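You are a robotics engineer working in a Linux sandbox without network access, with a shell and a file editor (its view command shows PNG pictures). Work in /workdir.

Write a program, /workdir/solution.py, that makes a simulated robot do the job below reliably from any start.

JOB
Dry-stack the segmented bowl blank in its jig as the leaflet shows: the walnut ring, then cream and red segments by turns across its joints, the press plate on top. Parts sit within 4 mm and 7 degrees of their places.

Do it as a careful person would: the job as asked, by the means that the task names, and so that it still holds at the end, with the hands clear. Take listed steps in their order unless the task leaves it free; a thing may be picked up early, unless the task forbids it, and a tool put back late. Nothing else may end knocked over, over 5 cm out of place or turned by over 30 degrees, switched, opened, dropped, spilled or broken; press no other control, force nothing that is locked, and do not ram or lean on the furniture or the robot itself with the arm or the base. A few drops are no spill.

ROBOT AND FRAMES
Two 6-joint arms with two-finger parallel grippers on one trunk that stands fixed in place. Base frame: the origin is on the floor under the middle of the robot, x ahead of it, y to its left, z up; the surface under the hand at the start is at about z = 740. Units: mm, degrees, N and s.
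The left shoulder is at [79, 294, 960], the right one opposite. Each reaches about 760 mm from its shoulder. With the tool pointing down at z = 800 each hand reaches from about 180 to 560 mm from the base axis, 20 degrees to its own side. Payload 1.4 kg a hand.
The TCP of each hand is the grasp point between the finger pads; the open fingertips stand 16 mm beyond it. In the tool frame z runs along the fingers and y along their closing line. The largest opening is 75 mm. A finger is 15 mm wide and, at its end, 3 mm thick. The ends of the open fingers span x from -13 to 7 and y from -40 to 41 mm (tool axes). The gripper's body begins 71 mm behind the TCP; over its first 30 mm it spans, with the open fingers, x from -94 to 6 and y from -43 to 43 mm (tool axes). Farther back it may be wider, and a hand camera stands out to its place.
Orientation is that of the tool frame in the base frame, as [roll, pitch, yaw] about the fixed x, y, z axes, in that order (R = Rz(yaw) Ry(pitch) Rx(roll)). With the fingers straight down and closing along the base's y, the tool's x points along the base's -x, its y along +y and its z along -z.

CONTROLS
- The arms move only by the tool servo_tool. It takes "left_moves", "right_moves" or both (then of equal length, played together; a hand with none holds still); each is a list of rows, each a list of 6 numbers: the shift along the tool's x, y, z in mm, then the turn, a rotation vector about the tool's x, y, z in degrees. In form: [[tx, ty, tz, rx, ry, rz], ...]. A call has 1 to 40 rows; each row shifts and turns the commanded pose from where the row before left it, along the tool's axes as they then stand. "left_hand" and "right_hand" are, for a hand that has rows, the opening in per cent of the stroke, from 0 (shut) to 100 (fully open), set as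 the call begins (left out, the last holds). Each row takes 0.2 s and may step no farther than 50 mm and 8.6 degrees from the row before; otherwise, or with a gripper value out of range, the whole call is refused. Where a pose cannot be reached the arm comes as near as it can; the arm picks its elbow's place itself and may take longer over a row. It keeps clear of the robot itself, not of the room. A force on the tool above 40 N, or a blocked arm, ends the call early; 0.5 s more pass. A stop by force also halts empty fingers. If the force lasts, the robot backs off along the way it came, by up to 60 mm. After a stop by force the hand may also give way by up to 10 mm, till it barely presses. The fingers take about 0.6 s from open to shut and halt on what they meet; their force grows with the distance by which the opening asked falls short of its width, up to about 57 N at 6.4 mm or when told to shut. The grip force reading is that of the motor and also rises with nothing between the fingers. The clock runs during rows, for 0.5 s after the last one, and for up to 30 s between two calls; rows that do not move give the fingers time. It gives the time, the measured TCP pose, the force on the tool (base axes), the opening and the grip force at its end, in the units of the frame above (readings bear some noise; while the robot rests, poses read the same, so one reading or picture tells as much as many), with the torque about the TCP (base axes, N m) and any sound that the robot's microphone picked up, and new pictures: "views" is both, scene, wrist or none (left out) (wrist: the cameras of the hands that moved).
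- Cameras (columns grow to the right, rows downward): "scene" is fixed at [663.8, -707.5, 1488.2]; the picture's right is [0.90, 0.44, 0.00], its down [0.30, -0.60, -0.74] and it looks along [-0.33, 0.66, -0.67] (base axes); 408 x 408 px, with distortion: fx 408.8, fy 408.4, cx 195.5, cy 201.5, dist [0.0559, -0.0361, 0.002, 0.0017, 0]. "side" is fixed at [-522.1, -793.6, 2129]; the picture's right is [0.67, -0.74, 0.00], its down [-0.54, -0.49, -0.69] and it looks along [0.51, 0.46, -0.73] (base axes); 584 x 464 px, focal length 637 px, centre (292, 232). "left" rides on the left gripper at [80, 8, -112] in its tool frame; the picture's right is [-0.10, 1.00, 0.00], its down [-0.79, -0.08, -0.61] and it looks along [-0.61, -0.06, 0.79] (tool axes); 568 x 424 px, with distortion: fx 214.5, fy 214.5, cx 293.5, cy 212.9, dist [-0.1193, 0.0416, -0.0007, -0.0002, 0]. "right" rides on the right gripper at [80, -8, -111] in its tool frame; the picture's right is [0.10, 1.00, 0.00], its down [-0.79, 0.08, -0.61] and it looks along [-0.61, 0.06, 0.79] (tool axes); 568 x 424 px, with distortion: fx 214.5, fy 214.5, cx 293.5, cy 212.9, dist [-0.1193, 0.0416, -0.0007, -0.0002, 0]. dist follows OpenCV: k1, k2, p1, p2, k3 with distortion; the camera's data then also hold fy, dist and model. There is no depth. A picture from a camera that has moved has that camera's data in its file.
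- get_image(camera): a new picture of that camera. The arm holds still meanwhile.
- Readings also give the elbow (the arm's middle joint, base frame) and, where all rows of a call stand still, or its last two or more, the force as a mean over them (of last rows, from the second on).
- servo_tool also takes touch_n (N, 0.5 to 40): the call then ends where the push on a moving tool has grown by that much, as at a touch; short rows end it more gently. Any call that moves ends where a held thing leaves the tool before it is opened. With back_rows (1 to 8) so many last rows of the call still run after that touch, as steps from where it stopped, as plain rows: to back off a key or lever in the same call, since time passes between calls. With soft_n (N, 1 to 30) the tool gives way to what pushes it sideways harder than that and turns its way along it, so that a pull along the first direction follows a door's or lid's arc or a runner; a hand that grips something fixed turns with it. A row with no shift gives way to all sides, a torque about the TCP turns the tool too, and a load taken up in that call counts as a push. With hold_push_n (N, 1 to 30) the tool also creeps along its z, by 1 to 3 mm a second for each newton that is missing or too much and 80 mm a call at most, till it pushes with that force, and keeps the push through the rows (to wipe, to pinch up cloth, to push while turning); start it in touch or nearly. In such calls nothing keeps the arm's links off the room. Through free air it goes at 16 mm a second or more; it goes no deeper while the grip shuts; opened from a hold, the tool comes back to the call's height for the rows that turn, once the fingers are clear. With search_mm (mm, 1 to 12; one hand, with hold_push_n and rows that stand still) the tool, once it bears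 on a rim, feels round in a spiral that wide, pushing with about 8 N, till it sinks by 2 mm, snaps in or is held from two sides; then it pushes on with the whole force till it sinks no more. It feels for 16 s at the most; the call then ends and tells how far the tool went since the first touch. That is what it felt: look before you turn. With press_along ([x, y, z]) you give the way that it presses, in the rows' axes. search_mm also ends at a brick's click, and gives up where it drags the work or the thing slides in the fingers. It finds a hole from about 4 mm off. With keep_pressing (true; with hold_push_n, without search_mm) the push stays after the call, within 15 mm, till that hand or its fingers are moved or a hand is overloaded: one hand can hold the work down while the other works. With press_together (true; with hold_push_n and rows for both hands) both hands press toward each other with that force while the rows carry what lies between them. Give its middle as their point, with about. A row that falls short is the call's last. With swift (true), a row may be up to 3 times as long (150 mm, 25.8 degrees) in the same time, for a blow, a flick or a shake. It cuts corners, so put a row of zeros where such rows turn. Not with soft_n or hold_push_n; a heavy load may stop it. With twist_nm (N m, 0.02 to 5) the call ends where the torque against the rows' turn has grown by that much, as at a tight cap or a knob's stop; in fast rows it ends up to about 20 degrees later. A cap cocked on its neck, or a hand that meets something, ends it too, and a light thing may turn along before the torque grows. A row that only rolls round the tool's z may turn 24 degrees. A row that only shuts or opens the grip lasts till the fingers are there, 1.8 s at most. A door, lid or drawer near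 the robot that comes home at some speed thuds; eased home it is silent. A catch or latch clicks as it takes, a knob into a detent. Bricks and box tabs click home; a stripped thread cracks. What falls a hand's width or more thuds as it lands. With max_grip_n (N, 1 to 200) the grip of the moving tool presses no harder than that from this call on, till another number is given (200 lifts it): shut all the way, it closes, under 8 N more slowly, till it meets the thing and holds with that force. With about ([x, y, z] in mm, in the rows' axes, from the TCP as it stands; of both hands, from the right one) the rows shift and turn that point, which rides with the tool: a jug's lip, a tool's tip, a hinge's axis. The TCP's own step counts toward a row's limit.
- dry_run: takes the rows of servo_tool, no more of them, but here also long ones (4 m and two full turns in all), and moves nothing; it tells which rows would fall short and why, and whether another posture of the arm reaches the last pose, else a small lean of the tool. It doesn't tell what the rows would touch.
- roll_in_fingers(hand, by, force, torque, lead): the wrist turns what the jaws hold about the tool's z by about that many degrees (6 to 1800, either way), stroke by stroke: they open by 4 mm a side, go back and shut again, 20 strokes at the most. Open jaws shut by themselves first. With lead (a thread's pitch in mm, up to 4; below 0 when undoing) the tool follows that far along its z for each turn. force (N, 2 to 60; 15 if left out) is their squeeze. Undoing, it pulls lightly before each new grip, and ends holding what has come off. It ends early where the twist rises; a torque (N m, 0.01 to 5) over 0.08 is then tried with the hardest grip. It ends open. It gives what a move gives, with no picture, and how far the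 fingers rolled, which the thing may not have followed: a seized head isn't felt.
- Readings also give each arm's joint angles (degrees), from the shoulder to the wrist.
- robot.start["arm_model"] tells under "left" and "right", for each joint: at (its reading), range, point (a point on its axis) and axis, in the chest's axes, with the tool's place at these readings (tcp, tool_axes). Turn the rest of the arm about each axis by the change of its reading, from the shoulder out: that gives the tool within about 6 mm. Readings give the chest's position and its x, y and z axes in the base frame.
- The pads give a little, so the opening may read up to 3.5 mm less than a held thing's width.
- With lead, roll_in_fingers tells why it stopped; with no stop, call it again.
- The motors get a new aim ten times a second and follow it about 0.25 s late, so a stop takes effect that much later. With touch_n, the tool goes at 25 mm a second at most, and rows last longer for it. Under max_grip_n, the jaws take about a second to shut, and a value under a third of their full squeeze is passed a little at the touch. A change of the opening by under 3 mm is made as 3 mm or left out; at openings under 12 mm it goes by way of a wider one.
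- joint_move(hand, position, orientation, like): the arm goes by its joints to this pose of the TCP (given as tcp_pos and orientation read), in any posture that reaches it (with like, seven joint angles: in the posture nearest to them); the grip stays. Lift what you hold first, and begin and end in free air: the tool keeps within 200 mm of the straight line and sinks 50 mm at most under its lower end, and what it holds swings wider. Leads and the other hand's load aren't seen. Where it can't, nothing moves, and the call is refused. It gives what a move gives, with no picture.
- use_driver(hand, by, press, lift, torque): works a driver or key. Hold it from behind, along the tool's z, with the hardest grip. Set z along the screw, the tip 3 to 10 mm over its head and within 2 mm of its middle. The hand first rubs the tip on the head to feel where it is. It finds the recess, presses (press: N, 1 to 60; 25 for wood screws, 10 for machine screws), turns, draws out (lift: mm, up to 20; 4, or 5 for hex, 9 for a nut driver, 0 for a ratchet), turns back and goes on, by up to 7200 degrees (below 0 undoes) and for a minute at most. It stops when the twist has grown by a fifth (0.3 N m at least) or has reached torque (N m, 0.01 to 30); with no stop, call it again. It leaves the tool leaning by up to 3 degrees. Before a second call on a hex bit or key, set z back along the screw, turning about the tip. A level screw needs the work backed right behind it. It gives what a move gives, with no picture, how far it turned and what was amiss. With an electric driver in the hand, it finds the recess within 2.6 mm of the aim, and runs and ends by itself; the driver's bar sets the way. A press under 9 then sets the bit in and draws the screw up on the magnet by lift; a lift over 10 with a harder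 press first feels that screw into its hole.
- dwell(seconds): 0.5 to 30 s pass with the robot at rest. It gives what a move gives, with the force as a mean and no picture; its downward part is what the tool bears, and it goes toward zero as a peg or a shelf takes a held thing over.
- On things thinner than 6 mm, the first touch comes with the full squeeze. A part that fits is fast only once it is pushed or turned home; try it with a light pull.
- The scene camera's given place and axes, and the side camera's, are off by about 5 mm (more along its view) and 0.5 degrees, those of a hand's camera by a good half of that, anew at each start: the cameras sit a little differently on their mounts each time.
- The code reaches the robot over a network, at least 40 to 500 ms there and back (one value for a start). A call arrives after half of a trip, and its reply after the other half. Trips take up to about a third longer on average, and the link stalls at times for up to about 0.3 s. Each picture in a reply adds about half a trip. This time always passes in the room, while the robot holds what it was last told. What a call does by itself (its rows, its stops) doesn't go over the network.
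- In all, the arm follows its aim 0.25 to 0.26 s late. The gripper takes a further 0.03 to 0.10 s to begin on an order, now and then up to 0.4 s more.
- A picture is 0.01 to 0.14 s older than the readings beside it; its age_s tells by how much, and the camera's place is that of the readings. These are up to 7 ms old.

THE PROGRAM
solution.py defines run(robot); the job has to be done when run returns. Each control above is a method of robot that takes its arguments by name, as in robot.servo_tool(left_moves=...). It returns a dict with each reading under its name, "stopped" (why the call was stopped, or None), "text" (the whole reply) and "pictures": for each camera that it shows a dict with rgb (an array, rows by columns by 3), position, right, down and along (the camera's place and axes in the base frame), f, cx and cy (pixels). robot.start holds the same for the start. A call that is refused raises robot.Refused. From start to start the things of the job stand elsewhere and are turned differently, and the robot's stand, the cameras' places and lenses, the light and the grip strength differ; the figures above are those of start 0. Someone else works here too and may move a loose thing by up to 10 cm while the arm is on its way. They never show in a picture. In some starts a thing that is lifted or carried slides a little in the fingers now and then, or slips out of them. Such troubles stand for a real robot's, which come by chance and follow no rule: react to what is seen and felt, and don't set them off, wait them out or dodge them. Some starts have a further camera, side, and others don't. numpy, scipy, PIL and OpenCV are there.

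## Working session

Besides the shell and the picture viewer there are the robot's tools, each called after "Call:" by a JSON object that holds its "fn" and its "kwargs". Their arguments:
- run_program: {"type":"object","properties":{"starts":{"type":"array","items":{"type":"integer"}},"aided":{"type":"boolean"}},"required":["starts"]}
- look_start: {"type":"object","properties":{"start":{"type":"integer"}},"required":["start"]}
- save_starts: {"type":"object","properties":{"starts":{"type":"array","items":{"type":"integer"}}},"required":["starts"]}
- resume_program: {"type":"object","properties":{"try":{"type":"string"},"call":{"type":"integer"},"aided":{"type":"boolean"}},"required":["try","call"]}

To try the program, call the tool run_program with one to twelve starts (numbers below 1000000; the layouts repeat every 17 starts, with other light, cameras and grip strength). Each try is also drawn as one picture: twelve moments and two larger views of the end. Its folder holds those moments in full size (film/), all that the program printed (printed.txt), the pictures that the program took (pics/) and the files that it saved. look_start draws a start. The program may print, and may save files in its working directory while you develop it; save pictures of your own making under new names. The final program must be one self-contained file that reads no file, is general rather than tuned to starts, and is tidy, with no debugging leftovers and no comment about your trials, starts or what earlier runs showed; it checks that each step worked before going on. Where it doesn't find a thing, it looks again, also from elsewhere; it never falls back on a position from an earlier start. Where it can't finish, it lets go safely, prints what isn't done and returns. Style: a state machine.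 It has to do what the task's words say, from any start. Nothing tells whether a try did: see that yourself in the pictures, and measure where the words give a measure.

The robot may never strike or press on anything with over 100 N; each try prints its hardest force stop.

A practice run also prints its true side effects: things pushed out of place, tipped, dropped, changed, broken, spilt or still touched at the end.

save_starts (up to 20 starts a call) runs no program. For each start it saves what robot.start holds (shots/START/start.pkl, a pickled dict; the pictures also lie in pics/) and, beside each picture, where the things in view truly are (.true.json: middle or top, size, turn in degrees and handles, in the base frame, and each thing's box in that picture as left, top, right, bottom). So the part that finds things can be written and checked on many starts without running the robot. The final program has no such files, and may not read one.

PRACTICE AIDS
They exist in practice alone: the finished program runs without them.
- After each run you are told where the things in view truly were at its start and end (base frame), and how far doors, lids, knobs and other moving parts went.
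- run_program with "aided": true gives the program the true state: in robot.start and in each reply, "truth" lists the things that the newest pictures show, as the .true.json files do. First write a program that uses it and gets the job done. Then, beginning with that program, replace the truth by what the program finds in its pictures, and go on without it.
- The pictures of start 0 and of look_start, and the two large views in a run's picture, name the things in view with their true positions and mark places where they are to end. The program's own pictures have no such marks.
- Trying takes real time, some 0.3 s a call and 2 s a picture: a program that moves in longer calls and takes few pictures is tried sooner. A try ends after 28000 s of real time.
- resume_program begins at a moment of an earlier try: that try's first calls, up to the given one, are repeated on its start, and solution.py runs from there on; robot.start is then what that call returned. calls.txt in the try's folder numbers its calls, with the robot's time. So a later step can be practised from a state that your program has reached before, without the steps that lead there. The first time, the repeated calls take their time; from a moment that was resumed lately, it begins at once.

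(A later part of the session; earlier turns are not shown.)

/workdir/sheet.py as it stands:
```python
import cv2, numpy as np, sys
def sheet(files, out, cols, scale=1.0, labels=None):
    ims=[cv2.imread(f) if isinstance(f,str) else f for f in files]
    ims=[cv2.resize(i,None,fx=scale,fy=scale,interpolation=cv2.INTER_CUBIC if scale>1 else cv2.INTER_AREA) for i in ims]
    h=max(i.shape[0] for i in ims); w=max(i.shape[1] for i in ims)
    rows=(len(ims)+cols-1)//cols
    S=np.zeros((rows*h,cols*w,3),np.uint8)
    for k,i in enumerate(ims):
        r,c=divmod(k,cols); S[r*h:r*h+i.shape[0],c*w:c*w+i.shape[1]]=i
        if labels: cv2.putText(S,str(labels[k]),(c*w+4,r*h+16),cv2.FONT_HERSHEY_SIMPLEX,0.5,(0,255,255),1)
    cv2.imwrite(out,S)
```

View /workdir/v/a.png

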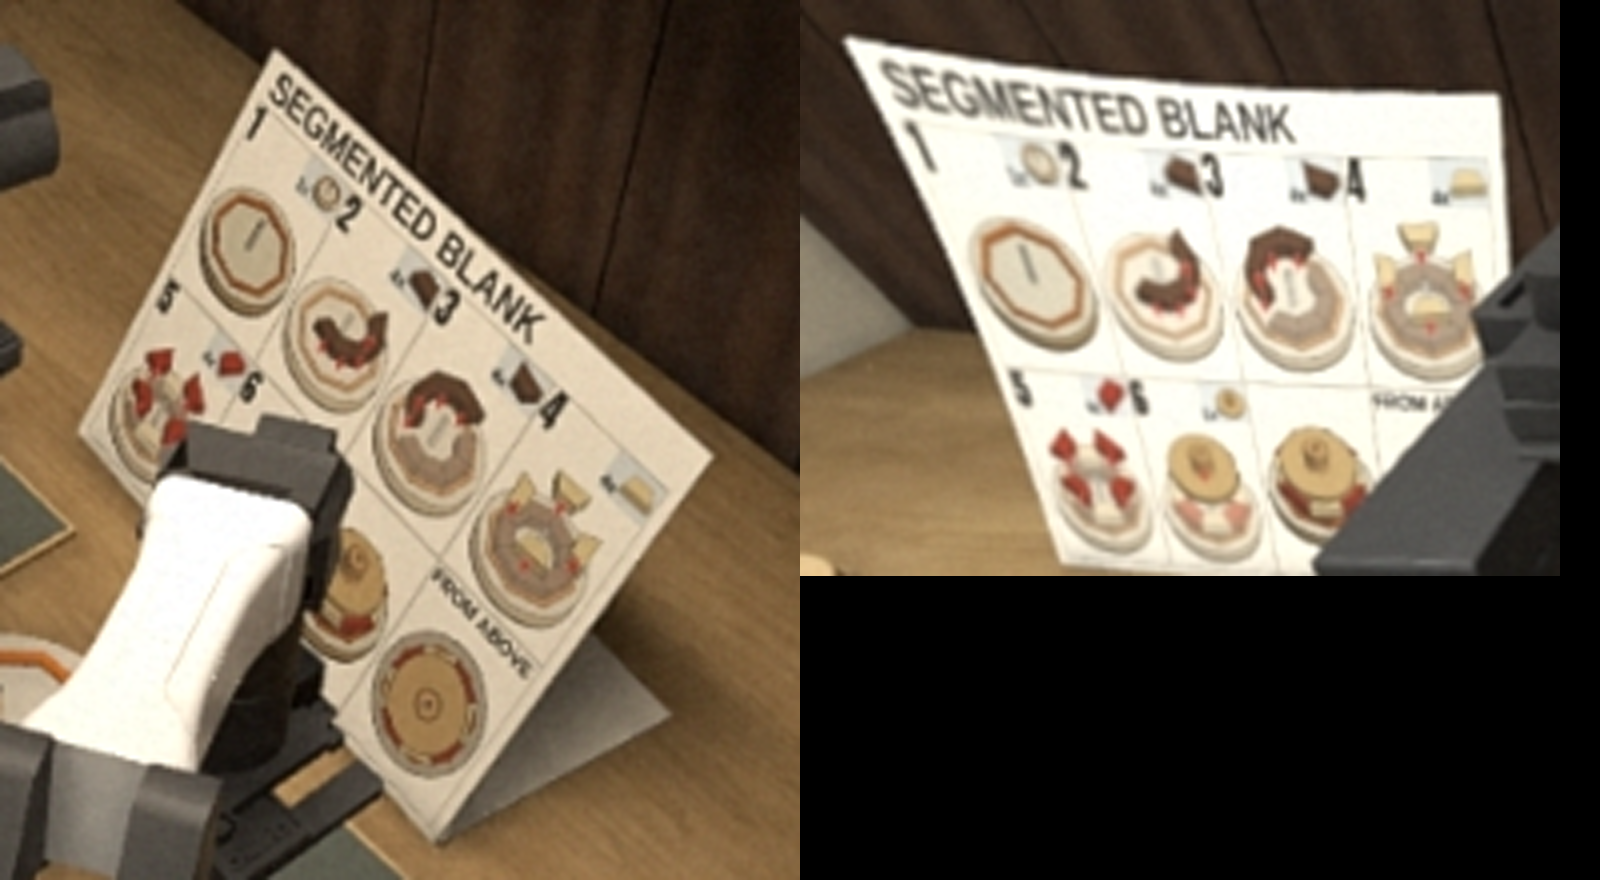

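```bash
cd /workdir; cat > solution.py <<'E'
import numpy as np, pickle
from scipy.spatial.transform import Rotation as Ro
LOG=[]
def pose(r,h):
    return np.array(r[h+'_tcp_pos'],float), Ro.from_euler('xyz',r[h+'_orientation'],degrees=True).as_matrix()
def down(yaw,lean=0):
    return (Ro.from_euler('z',yaw,degrees=True)*Ro.from_euler('y',lean,degrees=True)).as_matrix()@np.diag([-1.,1,-1])
class Arm:
    def __init__(s,robot,h):
        s.robot=robot;s.h=h;s.p,s.R=pose(robot.start,h)
    def go(s,p,R,step=40,**kw):
        p=np.array(p,float)
        rv=Ro.from_matrix(s.R.T@R).as_rotvec()
        n=int(max(1,np.ceil(np.linalg.norm(p-s.p)/step),np.ceil(np.degrees(np.linalg.norm(rv))/8)))
        rows=[];Rc=s.R
        for i in range(n):
            rows.append([*(Rc.T@(p-s.p)/n),*np.degrees(rv/n)])
            Rc=Rc@Ro.from_rotvec(rv/n).as_matrix()
        rows=[[float(x) for x in r] for r in rows]
        r=s.robot.servo_tool(**{s.h+'_moves':rows},**kw)
        s.p,s.R=p,R
        pm,Rm=pose(r,s.h)
        print(s.h,'cmd',p.round(1),'err',(pm-p).round(1),np.degrees(Ro.from_matrix(Rm@R.T).as_rotvec()).round(1),'F',r[s.h+'_force'],'q',r[s.h+'_joint angles'],r['stopped'],r['time_s'])
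        LOG.append((s.h,p,R,r))
        return r
def run(robot):
    L=Arm(robot,'left');Rt=Arm(robot,'right')
    r=L.go([455,64,900],down(0),views='wrist'); print(r['text']); print(r.keys())
    r=L.go([455,64,900],down(0))
    r=L.go([455,64,900],down(0))
    for i in range(8): L.go([455,64+i+1,900],down(0))
    for i in range(8): L.go([455,72-i-1,900],down(0))
    for i in range(8): L.go([455+i+1,64,900],down(0))
    for i in range(8): L.go([463-i-1,64,900],down(0))
    for i in range(8): L.go([455,64,900-i-1],down(0))
    for i in range(8): L.go([455,64,892+i+1],down(0))
    L.go([490,64,860],down(0),views='wrist')
    L.go([510,64,850],down(0,20),views='wrist')
    L.go([500,100,930],down(0,-25),views='wrist')
    L.go([480,30,900],down(0,-25),views='wrist')
    L.go([455,64,880],down(0),left_hand=0,views='wrist')
    L.go([455,64,880],down(0),left_hand=32,views='wrist')
    L.go([455,64,880],down(60),left_hand=100,views='wrist')
    L.go([455,64,880],down(-90),views='wrist')
    L.go([480,430,880],down(0),views='both')
    L.go([400,302,800],down(0),views='wrist')
    L.go([400,350,950],down(0),views='wrist')
    Rt.go([430,-250,950],down(0),views='wrist')
    Rt.go([473,-200,820],down(0),views='wrist')
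    r=robot.get_image(camera='right'); print(r['text']); print(r.keys())
    r=robot.dry_run(right_moves=[[0,0,-50,0,0,0],[-400,0,0,0,0,0]]); print(r)
    pickle.dump(LOG,open('log.pkl','wb'))
E
```

```text
(no output)
```

Call:
{"fn": "run_program", "kwargs": {"starts": [0], "aided": true}}

```text
start 0: the program ran to its end; ended at 73 s after 66 calls; force stops 0; side effects: none; picture: runs/002_start0/film.png
truly, at the start (base frame, mm): ring jig middle [455.0, 64.0, 779.0], turned -30.0 degrees; walnut segment middle [319.0, 264.0, 758.0], turned 85.0 degrees; walnut segment middle [331.0, 390.0, 758.0], turned -93.0 degrees; walnut segment middle [320.0, 512.0, 758.0], turned -50.0 degrees; walnut segment middle [394.0, 302.0, 758.0], turned -92.0 degrees; walnut segment middle [370.0, 385.0, 758.0], turned -89.0 degrees; walnut segment middle [383.0, 509.0, 758.0], turned 55.0 degrees; walnut segment middle [444.0, 302.0, 758.0], turned 85.0 degrees; walnut segment middle [517.0, 281.0, 758.0], turned -143.0 degrees; maple segment middle [315.0, -212.0, 758.0], turned 33.0 degrees; padauk segment middle [311.0, -303.0, 758.0], turned -121.0 degrees; maple segment middle [406.0, -183.0, 758.0], turned 166.0 degrees; padauk segment middle [391.0, -356.0, 749.0], turned -89.0 degrees; maple segment middle [473.0, -156.0, 758.0], turned -96.0 degrees; padauk segment middle [473.0, -260.0, 758.0], turned -89.0 degrees; maple segment middle [537.0, -156.0, 758.0], turned -95.0 degrees
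truly, at the end (base frame, mm): ring jig middle [455.0, 64.0, 779.0], turned -30.0 degrees; walnut segment middle [319.0, 264.0, 758.0], turned 85.0 degrees; walnut segment middle [331.0, 390.0, 758.0], turned -93.0 degrees; walnut segment middle [320.0, 512.0, 758.0], turned -50.0 degrees; walnut segment middle [394.0, 302.0, 758.0], turned -92.0 degrees; walnut segment middle [370.0, 385.0, 758.0], turned -89.0 degrees; walnut segment middle [383.0, 509.0, 758.0], turned 55.0 degrees; walnut segment middle [444.0, 302.0, 758.0], turned 85.0 degrees; walnut segment middle [517.0, 281.0, 758.0], turned -143.0 degrees; maple segment middle [315.0, -212.0, 758.0], turned 33.0 degrees; padauk segment middle [311.0, -303.0, 758.0], turned -121.0 degrees; maple segment middle [406.0, -183.0, 758.0], turned 166.0 degrees; padauk segment middle [391.0, -356.0, 749.0], turned -89.0 degrees; maple segment middle [473.0, -156.0, 758.0], turned -96.0 degrees; padauk segment middle [473.0, -260.0, 758.0], turned -89.0 degrees; maple segment middle [537.0, -156.0, 758.0], turned -95.0 degrees
ght hand would fall short': 'row 2 (row 2: joint 4 at its end (1 is at the shoulder); short by 355.0 mm and 0.0 degrees; no clear posture reaches the last pose from here)', 'truth': [{'name': 'ring jig', 'centre': [455.0, 64.0, 779.0], 'size': [170.0, 170.0, 78.0], 'yaw': -30.0, 'tilt': 0, 'foot_top_z': [740.0, 818.0]}, {'name': 'walnut segment', 'centre': [319.0, 264.0, 758.0], 'size': [47.0, 24.0, 18.0], 'yaw': 85.0, 'tilt': 0, 'foot_top_z': [749.0, 767.0]}, {'name': 'walnut segment', 'centre': [331.0, 390.0, 758.0], 'size': [47.0, 24.0, 18.0], 'yaw': -93.0, 'tilt': 0, 'foot_top_z': [749.0, 767.0]}, {'name': 'walnut segment', 'centre': [320.0, 512.0, 758.0], 'size': [47.0, 24.0, 18.0], 'yaw':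 -50.0, 'tilt': 0, 'foot_top_z': [749.0, 767.0]}, {'name': 'walnut segment', 'centre': [394.0, 302.0, 758.0], 'size': [47.0, 24.0, 18.0], 'yaw': -92.0, 'tilt': 0, 'foot_top_z': [749.0, 767.0]}, {'name': 'walnut segment', 'centre': [370.0, 385.0, 758.0], 'size': [47.0, 24.0, 18.0], 'yaw': -89.0, 'tilt': 0, 'foot_top_z': [749.0, 767.0]}, {'name': 'walnut segment', 'centre': [383.0, 509.0, 758.0], 'size': [47.0, 24.0, 18.0], 'yaw': 55.0, 'tilt': 0, 'foot_top_z': [749.0, 767.0]}, {'name': 'walnut segment', 'centre': [444.0, 302.0, 758.0], 'size': [47.0, 24.0, 18.0], 'yaw': 85.0, 'tilt': 0, 'foot_top_z': [749.0, 767.0]}, {'name': 'walnut segment', 'centre': [517.0, 281.0, 758.0], 'size': [47.0, 24.0, 18.0], 'yaw': -143.0, 'tilt': 0, 'foot_top_z': [749.0, 767.0]}, {'name': 'maple segment', 'centre': [315.0, -212.0, 758.0], 'size': [54.0, 26.0, 18.0], 'yaw': 33.0, 'tilt': 0, 'foot_top_z': [749.0, 767.0]}, {'name': 'padauk segment', 'centre': [311.0, -303.0, 758.0], 'size': [54.0, 26.0, 18.0], 'yaw': -121.0, 'tilt': 0, 'foot_top_z': [749.0, 767.0]}, {'name': 'maple segment', 'centre': [406.0, -183.0, 758.0], 'size': [54.0, 26.0, 18.0], 'yaw': 166.0, 'tilt': 0, 'foot_top_z': [749.0, 767.0]}, {'name': 'padauk segment', 'centre': [391.0, -356.0, 749.0], 'size': [54.0, 26.0, 18.0], 'yaw': -89.0, 'tilt': 0, 'foot_top_z': [740.0, 758.0]}, {'name': 'maple segment', 'centre': [473.0, -156.0, 758.0], 'size': [54.0, 26.0, 18.0], 'yaw': -96.0, 'tilt': 0, 'foot_top_z': [749.0, 767.0]}, {'name': 'padauk segment', 'centre': [473.0, -260.0, 758.0], 'size': [54.0, 26.0, 18.0], 'yaw': -89.0, 'tilt': 0, 'foot_top_z': [749.0, 767.0]}, {'name': 'maple segment', 'centre': [537.0, -156.0, 758.0], 'size': [54.0, 26.0, 18.0], 'yaw': -95.0, 'tilt': 0, 'foot_top_z': [749.0, 767.0]}], 'pictures': {}}
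```

```bash
cd /workdir; ls runs/002_start0 runs/002_start0/pics | head -70 | tr '\n' ' '; cut -c1-220 runs/002_start0/printed.txt | head -110; head -5 runs/002_start0/calls.txt
```

```text
runs/002_start0: calls.txt film film.png log.pkl pics printed.txt solution.py  runs/002_start0/pics: 000_left.json 000_left.png 000_right.json 000_right.png 000_scene.json 000_scene.png 000_side.json 000_side.png 001_left.json 001_left.png 060_left.json 060_left.png 061_left.json 061_left.png 063_left.json 063_left.png 064_left.json 064_left.png 065_left.json 065_left.png 066_left.json 066_left.png 068_left.json 068_left.png 069_left.json 069_left.png 071_left.json 071_left.png 071_scene.json 071_scene.png 072_left.json 072_left.png 073_left.json 073_left.png 074_right.json 074_right.png 076_right.json 076_right.png 077_right.json 077_right.png left cmd [455.  64. 900.] err [ 6.7 -0.5  3.4] [-1.2 -2.6 -0.7] F [-8.0, 3.0, -2.1] q [28.0, 58.7, 0.0, 34.0, 84.5, 90.1, 27.3] None 1.6
time_s: 1.6
left_tcp_pos: [461.7, 63.5, 903.4]
left_orientation: [-178.8, 2.6, 179.3]
left_force: [-8.0, 3.0, -2.1]
left_torque: [0.01, -0.02, -0.07]
left_gripper_width: 74.9
left_finger_force: 0.0
left_joint angles: [28.0, 58.7, 0.0, 34.0, 84.5, 90.1, 27.3]
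left_elbow: [276.9, 184.9, 1097.0]
right_tcp_pos: [266.0, -457.6, 1018.1]
right_orientation: [-179.5, -0.4, 179.3]
right_force: [-0.3, 0.2, 0.2]
right_torque: [0.03, 0.01, 0.0]
right_gripper_width: 74.9
right_finger_force: 0.2
right_joint angles: [-31.9, 5.7, 0.0, 90.0, 84.4, 90.6, -31.3]
right_elbow: [98.9, -324.2, 1223.0]
left joints allow a turn about the tool's z of: [0.0, -90.0]
chest position: [-0.1, 0.1, 959.8]
chest axes: [[1.0, 0.0, 0.0], [0.0, 1.0, 0.0], [0.0, 0.0, 1.0]]
dict_keys(['stopped', 'text', 'time_s', 'left_tcp_pos', 'left_orientation', 'left_force', 'left_torque', 'left_gripper_width', 'left_finger_force', 'left_joint angles', 'left_elbow', 'right_tcp_pos', 'right_orientation',
left cmd [455.  64. 900.] err [0.8 2.6 5.6] [-0.4 -1.1 -0.3] F [-9.8, 6.5, -2.3] q [28.0, 58.8, 0.0, 33.6, 86.4, 90.1, 27.7] None 2.6
left cmd [455.  64. 900.] err [0.9 2.6 5.6] [-0.4 -1.1 -0.3] F [-9.6, 6.6, -2.2] q [28.0, 58.8, 0.0, 33.6, 86.4, 90.1, 27.7] None 3.5
left cmd [455.  65. 900.] err [1.  1.6 5.6] [-0.5 -1.2 -0.3] F [-5.4, 3.7, -1.7] q [28.0, 58.7, 0.0, 33.7, 86.3, 90.1, 27.7] None 4.4
left cmd [455.  66. 900.] err [1.  0.9 5.8] [-0.4 -1.1 -0.3] F [-11.2, 6.4, -3.1] q [28.0, 58.8, 0.0, 33.5, 86.5, 90.1, 27.7] None 5.3
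left cmd [455.  67. 900.] err [1.4 0.3 5.6] [-0.5 -1.2 -0.3] F [-2.8, 2.1, -0.4] q [27.9, 58.7, 0.0, 33.6, 86.4, 90.1, 27.7] None 6.2
left cmd [455.  68. 900.] err [ 1.6 -0.2  5.4] [-0.5 -1.2 -0.2] F [3.1, -1.8, 2.4] q [27.9, 58.7, 0.0, 33.8, 86.3, 90.1, 27.7] None 7.2
left cmd [455.  69. 900.] err [ 1.2 -0.5  4.7] [-0.4 -1.  -0.1] F [3.4, -2.1, 2.5] q [27.8, 58.7, 0.0, 34.0, 86.3, 90.1, 27.7] None 8.1
left cmd [455.  70. 900.] err [ 1.1 -1.4  4.5] [-0.3 -0.9 -0.1] F [4.0, -2.5, 2.6] q [27.8, 58.7, 0.0, 34.1, 86.3, 90.1, 27.7] None 9.0
left cmd [455.  71. 900.] err [-1.5 -0.5  1.2] [ 0.1 -0.2 -0.1] F [-0.2, -0.3, 0.5] q [27.7, 58.7, 0.0, 35.0, 86.2, 90.1, 27.6] None 10.0
left cmd [455.  72. 900.] err [-1.4 -1.4  1.2] [ 0.1 -0.2 -0.1] F [3.0, -1.1, 1.0] q [27.7, 58.6, 0.0, 35.0, 86.2, 90.1, 27.6] None 10.9
left cmd [455.  71. 900.] err [-1.5 -0.3  1.1] [ 0.1 -0.1 -0.1] F [-4.4, 1.4, -0.7] q [27.7, 58.7, 0.0, 34.9, 86.3, 90.1, 27.6] None 11.8
left cmd [455.  70. 900.] err [-1.6  0.4  1.2] [ 0.1 -0.1 -0.1] F [-5.6, 3.6, -0.5] q [27.8, 58.7, 0.0, 34.9, 86.3, 90.1, 27.6] None 12.7
left cmd [455.  69. 900.] err [-0.1  0.2  3.1] [-0.1 -0.6 -0.2] F [-10.1, 5.8, -3.1] q [27.8, 58.8, 0.0, 34.2, 86.4, 90.1, 27.6] None 13.6
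left cmd [455.  68. 900.] err [1.  0.1 4.9] [-0.3 -0.9 -0.2] F [-10.9, 5.1, -2.1] q [27.9, 58.8, 0.0, 33.7, 86.5, 90.1, 27.6] None 14.4
left cmd [455.  67. 900.] err [0.8 0.8 4.9] [-0.3 -0.9 -0.3] F [-9.4, 6.1, -2.3] q [27.9, 58.8, 0.0, 33.6, 86.6, 90.1, 27.6] None 15.3
left cmd [455.  66. 900.] err [1.8 0.7 7.1] [-0.5 -1.3 -0.3] F [-11.8, 6.3, -3.0] q [28.0, 59.1, 0.0, 32.6, 87.0, 90.1, 27.7] None 16.2
left cmd [455.  65. 900.] err [1.4 1.5 6.8] [-0.5 -1.2 -0.3] F [-8.0, 5.9, -2.0] q [28.0, 59.1, 0.0, 32.6, 87.0, 90.1, 27.7] None 17.1
left cmd [455.  64. 900.] err [1.1 2.3 6.7] [-0.5 -1.1 -0.4] F [-10.7, 7.1, -3.4] q [28.0, 59.2, 0.0, 32.6, 87.1, 90.1, 27.7] None 18.0
left cmd [456.  64. 900.] err [0.6 2.  6.4] [-0.5 -1.1 -0.4] F [-11.5, 6.8, -2.8] q [28.0, 59.5, 0.0, 32.0, 87.3, 90.1, 27.7] None 18.9
left cmd [457.  64. 900.] err [0.9 1.5 6.7] [-0.5 -1.2 -0.3] F [-10.9, 6.8, -2.3] q [28.0, 60.1, 0.0, 30.9, 87.7, 90.1, 27.7] None 19.8
left cmd [458.  64. 900.] err [-0.5  1.7  6.7] [-0.5 -1.1 -0.3] F [-8.9, 3.5, -1.9] q [28.0, 60.0, 0.0, 30.9, 87.8, 90.1, 27.7] None 20.7
left cmd [459.  64. 900.] err [-1.2  1.9  6.7] [-0.5 -1.2 -0.3] F [0.6, -0.5, 1.4] q [28.0, 59.9, 0.0, 31.1, 87.7, 90.1, 27.7] None 21.6
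left cmd [460.  64. 900.] err [-2.2  1.9  6.7] [-0.5 -1.2 -0.3] F [0.3, 0.0, 1.6] q [28.0, 59.9, 0.0, 31.1, 87.6, 90.1, 27.7] None 22.5
left cmd [461.  64. 900.] err [-3.2  1.8  6.5] [-0.5 -1.2 -0.3] F [-4.9, 1.8, 0.6] q [28.0, 60.0, 0.0, 31.0, 87.7, 90.1, 27.7] None 23.4
left cmd [462.  64. 900.] err [-4.1  2.   6.4] [-0.5 -1.1 -0.3] F [-10.3, 5.5, -1.1] q [28.0, 60.1, 0.0, 30.9, 87.8, 90.1, 27.7] None 24.3
left cmd [463.  64. 900.] err [-5.2  2.3  6.1] [-0.5 -1.1 -0.2] F [-10.2, 5.8, -1.4] q [27.9, 60.1, 0.0, 30.9, 87.8, 90.1, 27.7] None 25.2
left cmd [462.  64. 900.] err [-4.1  2.2  6.1] [-0.5 -1.2 -0.2] F [-9.7, 5.4, -1.9] q [27.9, 60.1, 0.0, 30.9, 87.8, 90.1, 27.7] None 26.1
left cmd [461.  64. 900.] err [-3.2  2.   6.1] [-0.5 -1.2 -0.3] F [-5.7, 3.2, 0.0] q [28.0, 60.1, 0.0, 30.9, 87.7, 90.1, 27.7] None 27.0
left cmd [460.  64. 900.] err [-2.2  2.   6.1] [-0.5 -1.2 -0.3] F [-0.7, 0.7, 0.9] q [28.0, 60.0, 0.0, 31.0, 87.7, 90.1, 27.7] None 27.9
left cmd [459.  64. 900.] err [-2.6  2.4  3.6] [-0.3 -0.8 -0.3] F [4.1, -1.5, 2.1] q [28.0, 59.9, 0.0, 31.9, 87.4, 90.1, 27.7] None 28.8
left cmd [458.  64. 900.] err [-4.1  3.5 -1.8] [ 0.1 -0.  -0.3] F [5.3, -2.4, 1.4] q [28.0, 59.8, 0.0, 33.5, 86.7, 90.1, 27.7] None 29.7
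left cmd [457.  64. 900.] err [-2.3  3.  -2. ] [-0.  -0.2 -0.3] F [6.0, -2.4, 1.9] q [28.0, 59.8, 0.0, 33.6, 86.5, 90.1, 27.7] None 30.6
left cmd [456.  64. 900.] err [-4.1  4.4 -8. ] [ 0.5  0.7 -0.3] F [9.2, -4.6, 1.2] q [28.1, 59.7, 0.0, 35.3, 85.8, 90.1, 27.7] None 31.5
left cmd [455.  64. 900.] err [ -3.9   4.5 -10.5] [ 0.6  0.9 -0.3] F [10.0, -5.1, 1.1] q [28.1, 59.6, 0.0, 36.1, 85.4, 90.1, 27.8] None 32.4
left cmd [455.  64. 899.] err [-3.5  4.3 -9.6] [ 0.5  0.8 -0.3] F [11.2, -5.7, 2.0] q [28.1, 59.6, 0.0, 36.1, 85.2, 90.1, 27.8] None 33.3
left cmd [455.  64. 898.] err [ -4.9   4.9 -12.7] [ 0.8  1.2 -0.3] F [10.9, -5.3, 1.4] q [28.1, 59.5, 0.0, 37.3, 84.6, 90.1, 27.8] None 34.2
left cmd [455.  64. 897.] err [ -4.2   4.2 -11.8] [ 0.7  1.  -0.3] F [11.1, -6.0, 1.0] q [28.1, 59.5, 0.0, 37.3, 84.4, 90.1, 27.8] None 35.1
left cmd [455.  64. 896.] err [ -3.9   4.1 -10.8] [ 0.6  0.9 -0.3] F [10.6, -5.2, 1.9] q [28.1, 59.5, 0.0, 37.3, 84.3, 90.1, 27.8] None 36.0
left cmd [455.  64. 895.] err [ -3.7   4.2 -10.2] [ 0.6  0.8 -0.3] F [9.5, -4.5, 0.9] q [28.1, 59.5, 0.0, 37.3, 84.2, 90.1, 27.8] None 36.9
left cmd [455.  64. 894.] err [ -3.9   4.3 -11.2] [ 0.7  1.  -0.3] F [11.9, -5.3, 1.5] q [28.1, 59.4, 0.0, 38.0, 83.8, 90.1, 27.8] None 37.8
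left cmd [455.  64. 893.] err [ -3.4   3.9 -10.3] [ 0.6  0.8 -0.3] F [11.1, -5.7, 0.7] q [28.1, 59.4, 0.0, 38.0, 83.6, 90.1, 27.8] None 38.7
left cmd [455.  64. 892.] err [ -3.5   4.1 -11.1] [ 0.6  1.  -0.3] F [11.5, -5.5, 1.7] q [28.1, 59.4, 0.0, 38.5, 83.2, 90.1, 27.8] None 39.5
left cmd [455.  64. 893.] err [ -3.3   4.  -12. ] [ 0.6  0.9 -0.3] F [11.1, -6.4, 1.1] q [28.1, 59.4, 0.0, 38.5, 83.2, 90.1, 27.8] None 40.4
left cmd [455.  64. 894.] err [ -3.4   4.1 -12.9] [ 0.6  0.9 -0.3] F [8.6, -4.2, 0.9] q [28.1, 59.4, 0.0, 38.5, 83.2, 90.1, 27.8] None 41.3
left cmd [455.  64. 895.] err [ -3.7   4.1 -13.8] [ 0.7  1.  -0.3] F [0.7, -0.1, -2.9] q [28.1, 59.4, 0.0, 38.4, 83.4, 90.1, 27.8] None 42.2
left cmd [455.  64. 896.] err [ -3.8   4.  -14.6] [ 0.7  1.  -0.3] F [0.5, 0.0, -1.9] q [28.1, 59.4, 0.0, 38.4, 83.4, 90.1, 27.9] None 43.1
left cmd [455.  64. 897.] err [ -4.3   4.1 -15.4] [ 0.7  1.1 -0.3] F [-1.8, 2.1, -3.4] q [28.1, 59.4, 0.0, 38.3, 83.6, 90.1, 27.9] None 44.0
left cmd [455.  64. 898.] err [ -4.4   4.2 -16.2] [ 0.7  1.1 -0.3] F [0.2, 0.5, -2.7] q [28.1, 59.4, 0.0, 38.3, 83.6, 90.1, 27.9] None 44.9
left cmd [455.  64. 899.] err [ -3.    3.8 -13.5] [ 0.5  0.7 -0.3] F [-1.0, 1.0, -3.1] q [28.1, 59.4, 0.0, 37.3, 84.2, 90.1, 27.9] None 45.8
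left cmd [455.  64. 900.] err [ -3.4   3.9 -14.2] [ 0.5  0.8 -0.3] F [0.1, 0.5, -2.2] q [28.1, 59.4, 0.0, 37.3, 84.2, 90.1, 27.9] None 46.7
left cmd [490.  64. 860.] err [-14.2  -2.4  17.3] [-0.8 -1.8  0.4] F [-4.7, 0.9, -0.7] q [27.4, 67.6, 0.0, 22.9, 87.6, 90.1, 27.8] None 47.8
left cmd [510.  64. 850.] err [-34.9  -1.7  27.4] [ -0.6 -21.6   0.5] F [-3.7, 0.4, 0.9] q [27.4, 67.6, 0.0, 22.9, 87.8, 90.1, 27.8] None 48.8
left cmd [500. 100. 930.] err [-70.8   3.7   4.3] [ -0.3 -17.    0.2] F [3.8, -3.2, 1.8] q [34.0, 9.8, 0.0, 111.0, 22.4, 111.8, 26.9] None 50.7
left cmd [480.  30. 900.] err [-61.1   6.7   1.2] [  0.4 -18.2  -1.8] F [-4.3, 5.0, -0.5] q [43.5, 19.2, 0.0, 107.0, 19.2, 117.6, 32.8] None 51.9
left cmd [455.  64. 880.] err [-38.3   1.2   3.5] [ -0.3 -22.8   1. ] F [-6.8, 4.1, -2.0] q [35.1, 27.1, 0.0, 93.1, 40.7, 102.8, 33.9] None 53.5
left cmd [455.  64. 880.] err [-44.    1.9   3.1] [ -0.3 -21.3   0.7] F [-0.6, 0.3, 0.1] q [35.1, 27.1, 0.0, 92.9, 42.2, 101.9, 33.9] None 55.1
left cmd [455.  64. 880.] err [-46.6   3.1  -7.9] [  1.4 -19.1  -2.6] F [5.7, -5.1, 0.2] q [32.1, 22.2, 0.0, 103.9, 38.1, 100.8, 88.0] None 57.5
left cmd [455.  64. 880.] err [-45.5   3.6  -3.3] [ -0.6 -19.    2.5] F [4.0, -3.0, 1.1] q [42.8, 29.3, 0.0, 93.9, 42.5, 102.7, -46.1] None 62.1
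left cmd [480. 430. 880.] err [-47.    5.9   9. ] [  1.8 -21.1  -0.8] F [-8.0, -2.2, -0.9] q [-20.2, 20.3, 0.0, 101.6, 37.7, 84.3, -20.0] None 65.3
left cmd [400. 302. 800.] err [-17.5   0.2 -12.1] [ -1.2 -19.1  -1.3] F [1.2, 1.0, 3.0] q [-1.0, 19.5, 0.0, 129.6, 11.8, 88.3, -2.0] None 67.2
left cmd [400. 350. 950.] err [-56.9   3.6 -28.4] [  0.7 -22.2   1.4] F [-1.5, -1.5, -2.2] q [-11.2, -5.7, 0.0, 123.6, 40.1, 86.8, -9.1] None 68.8
right cmd [ 430. -250.  950.] err [-0.5  0.3  2.8] [ 0.4 -1.1  1.5] F [-8.0, -0.3, -2.1] q [7.0, 32.0, 0.0, 69.4, 77.4, 89.7, 5.5] None 71.0
right cmd [ 473. -200.  820.] err [-8.8 -2.6  2.1] [0.1 1.5 0.7] F [-9.5, -1.8, -1.5] q [12.2, 50.0, 0.0, 69.5, 62.0, 89.6, 11.5] None 72.6
taken
dict_keys(['stopped', 'text', 'taken', 'truth', 'pictures'])
{'stopped': None, 'text': 'right hand would fall short: row 2 (row 2: joint 4 at its end (1 is at the shoulder); short by 355.0 mm and 0.0 degrees; no clear posture reaches the last pose from here)', 'right hand would fa
1 1.6 s servo_tool
2 2.6 s servo_tool
3 3.5 s servo_tool
4 4.4 s servo_tool
5 5.3 s servo_tool
```

View /workdir/runs/002_start0/film.png

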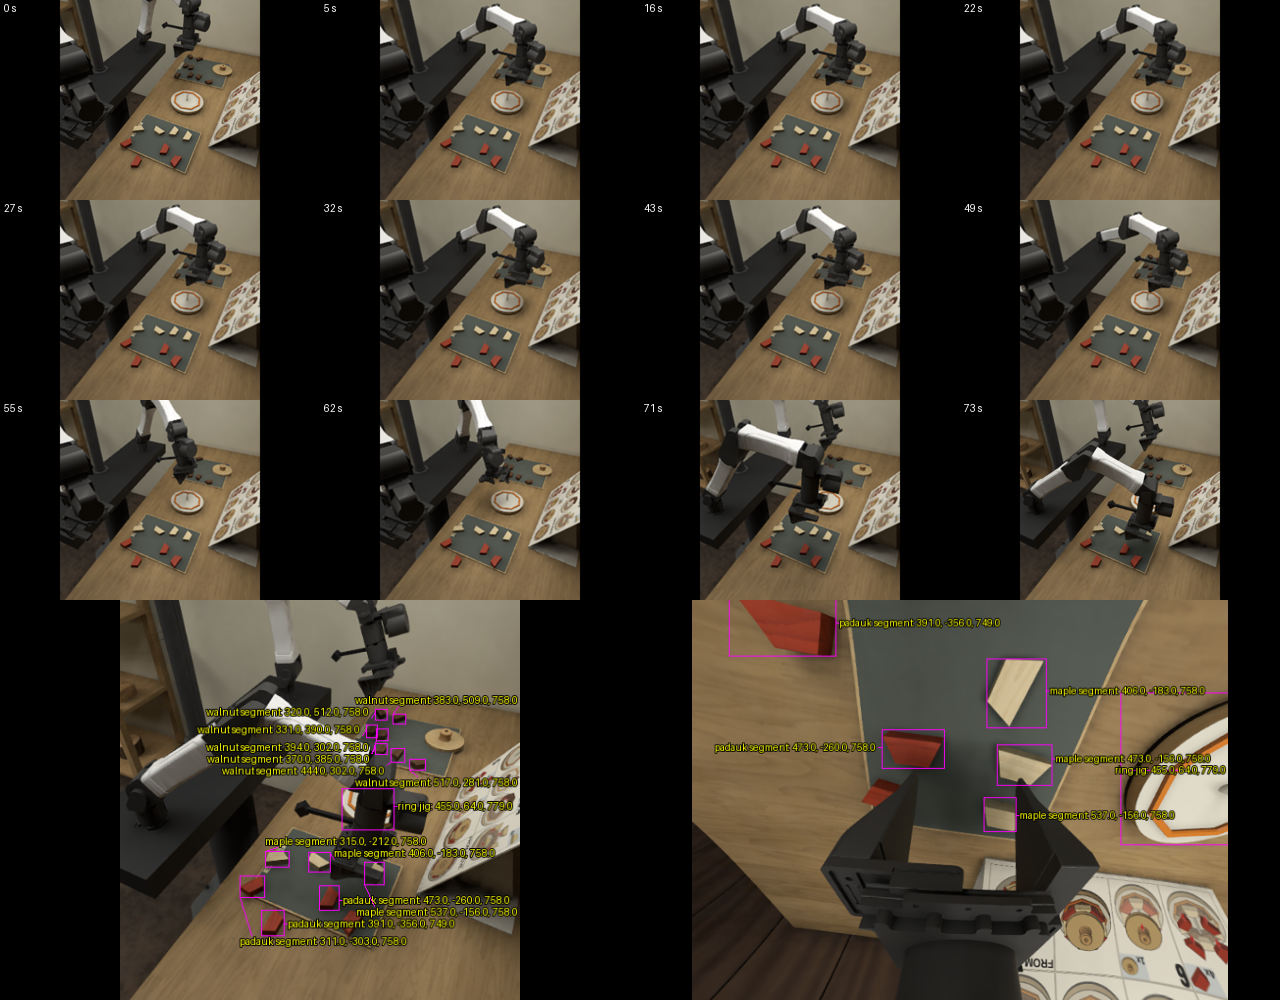

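```bash
cd /workdir; python3 -c "
from sheet import *
d='runs/002_start0/pics/'
n=['001_left','060_left','063_left','065_left','066_left','068_left','071_left','072_left','074_right']
sheet([d+x+'.png' for x in n],'v/a.png',3,1.0,n)
a=cv2.imread(d+'060_left.png')
sheet([a],'v/b.png',1,2.5)
"
```

```text
(no output)
```

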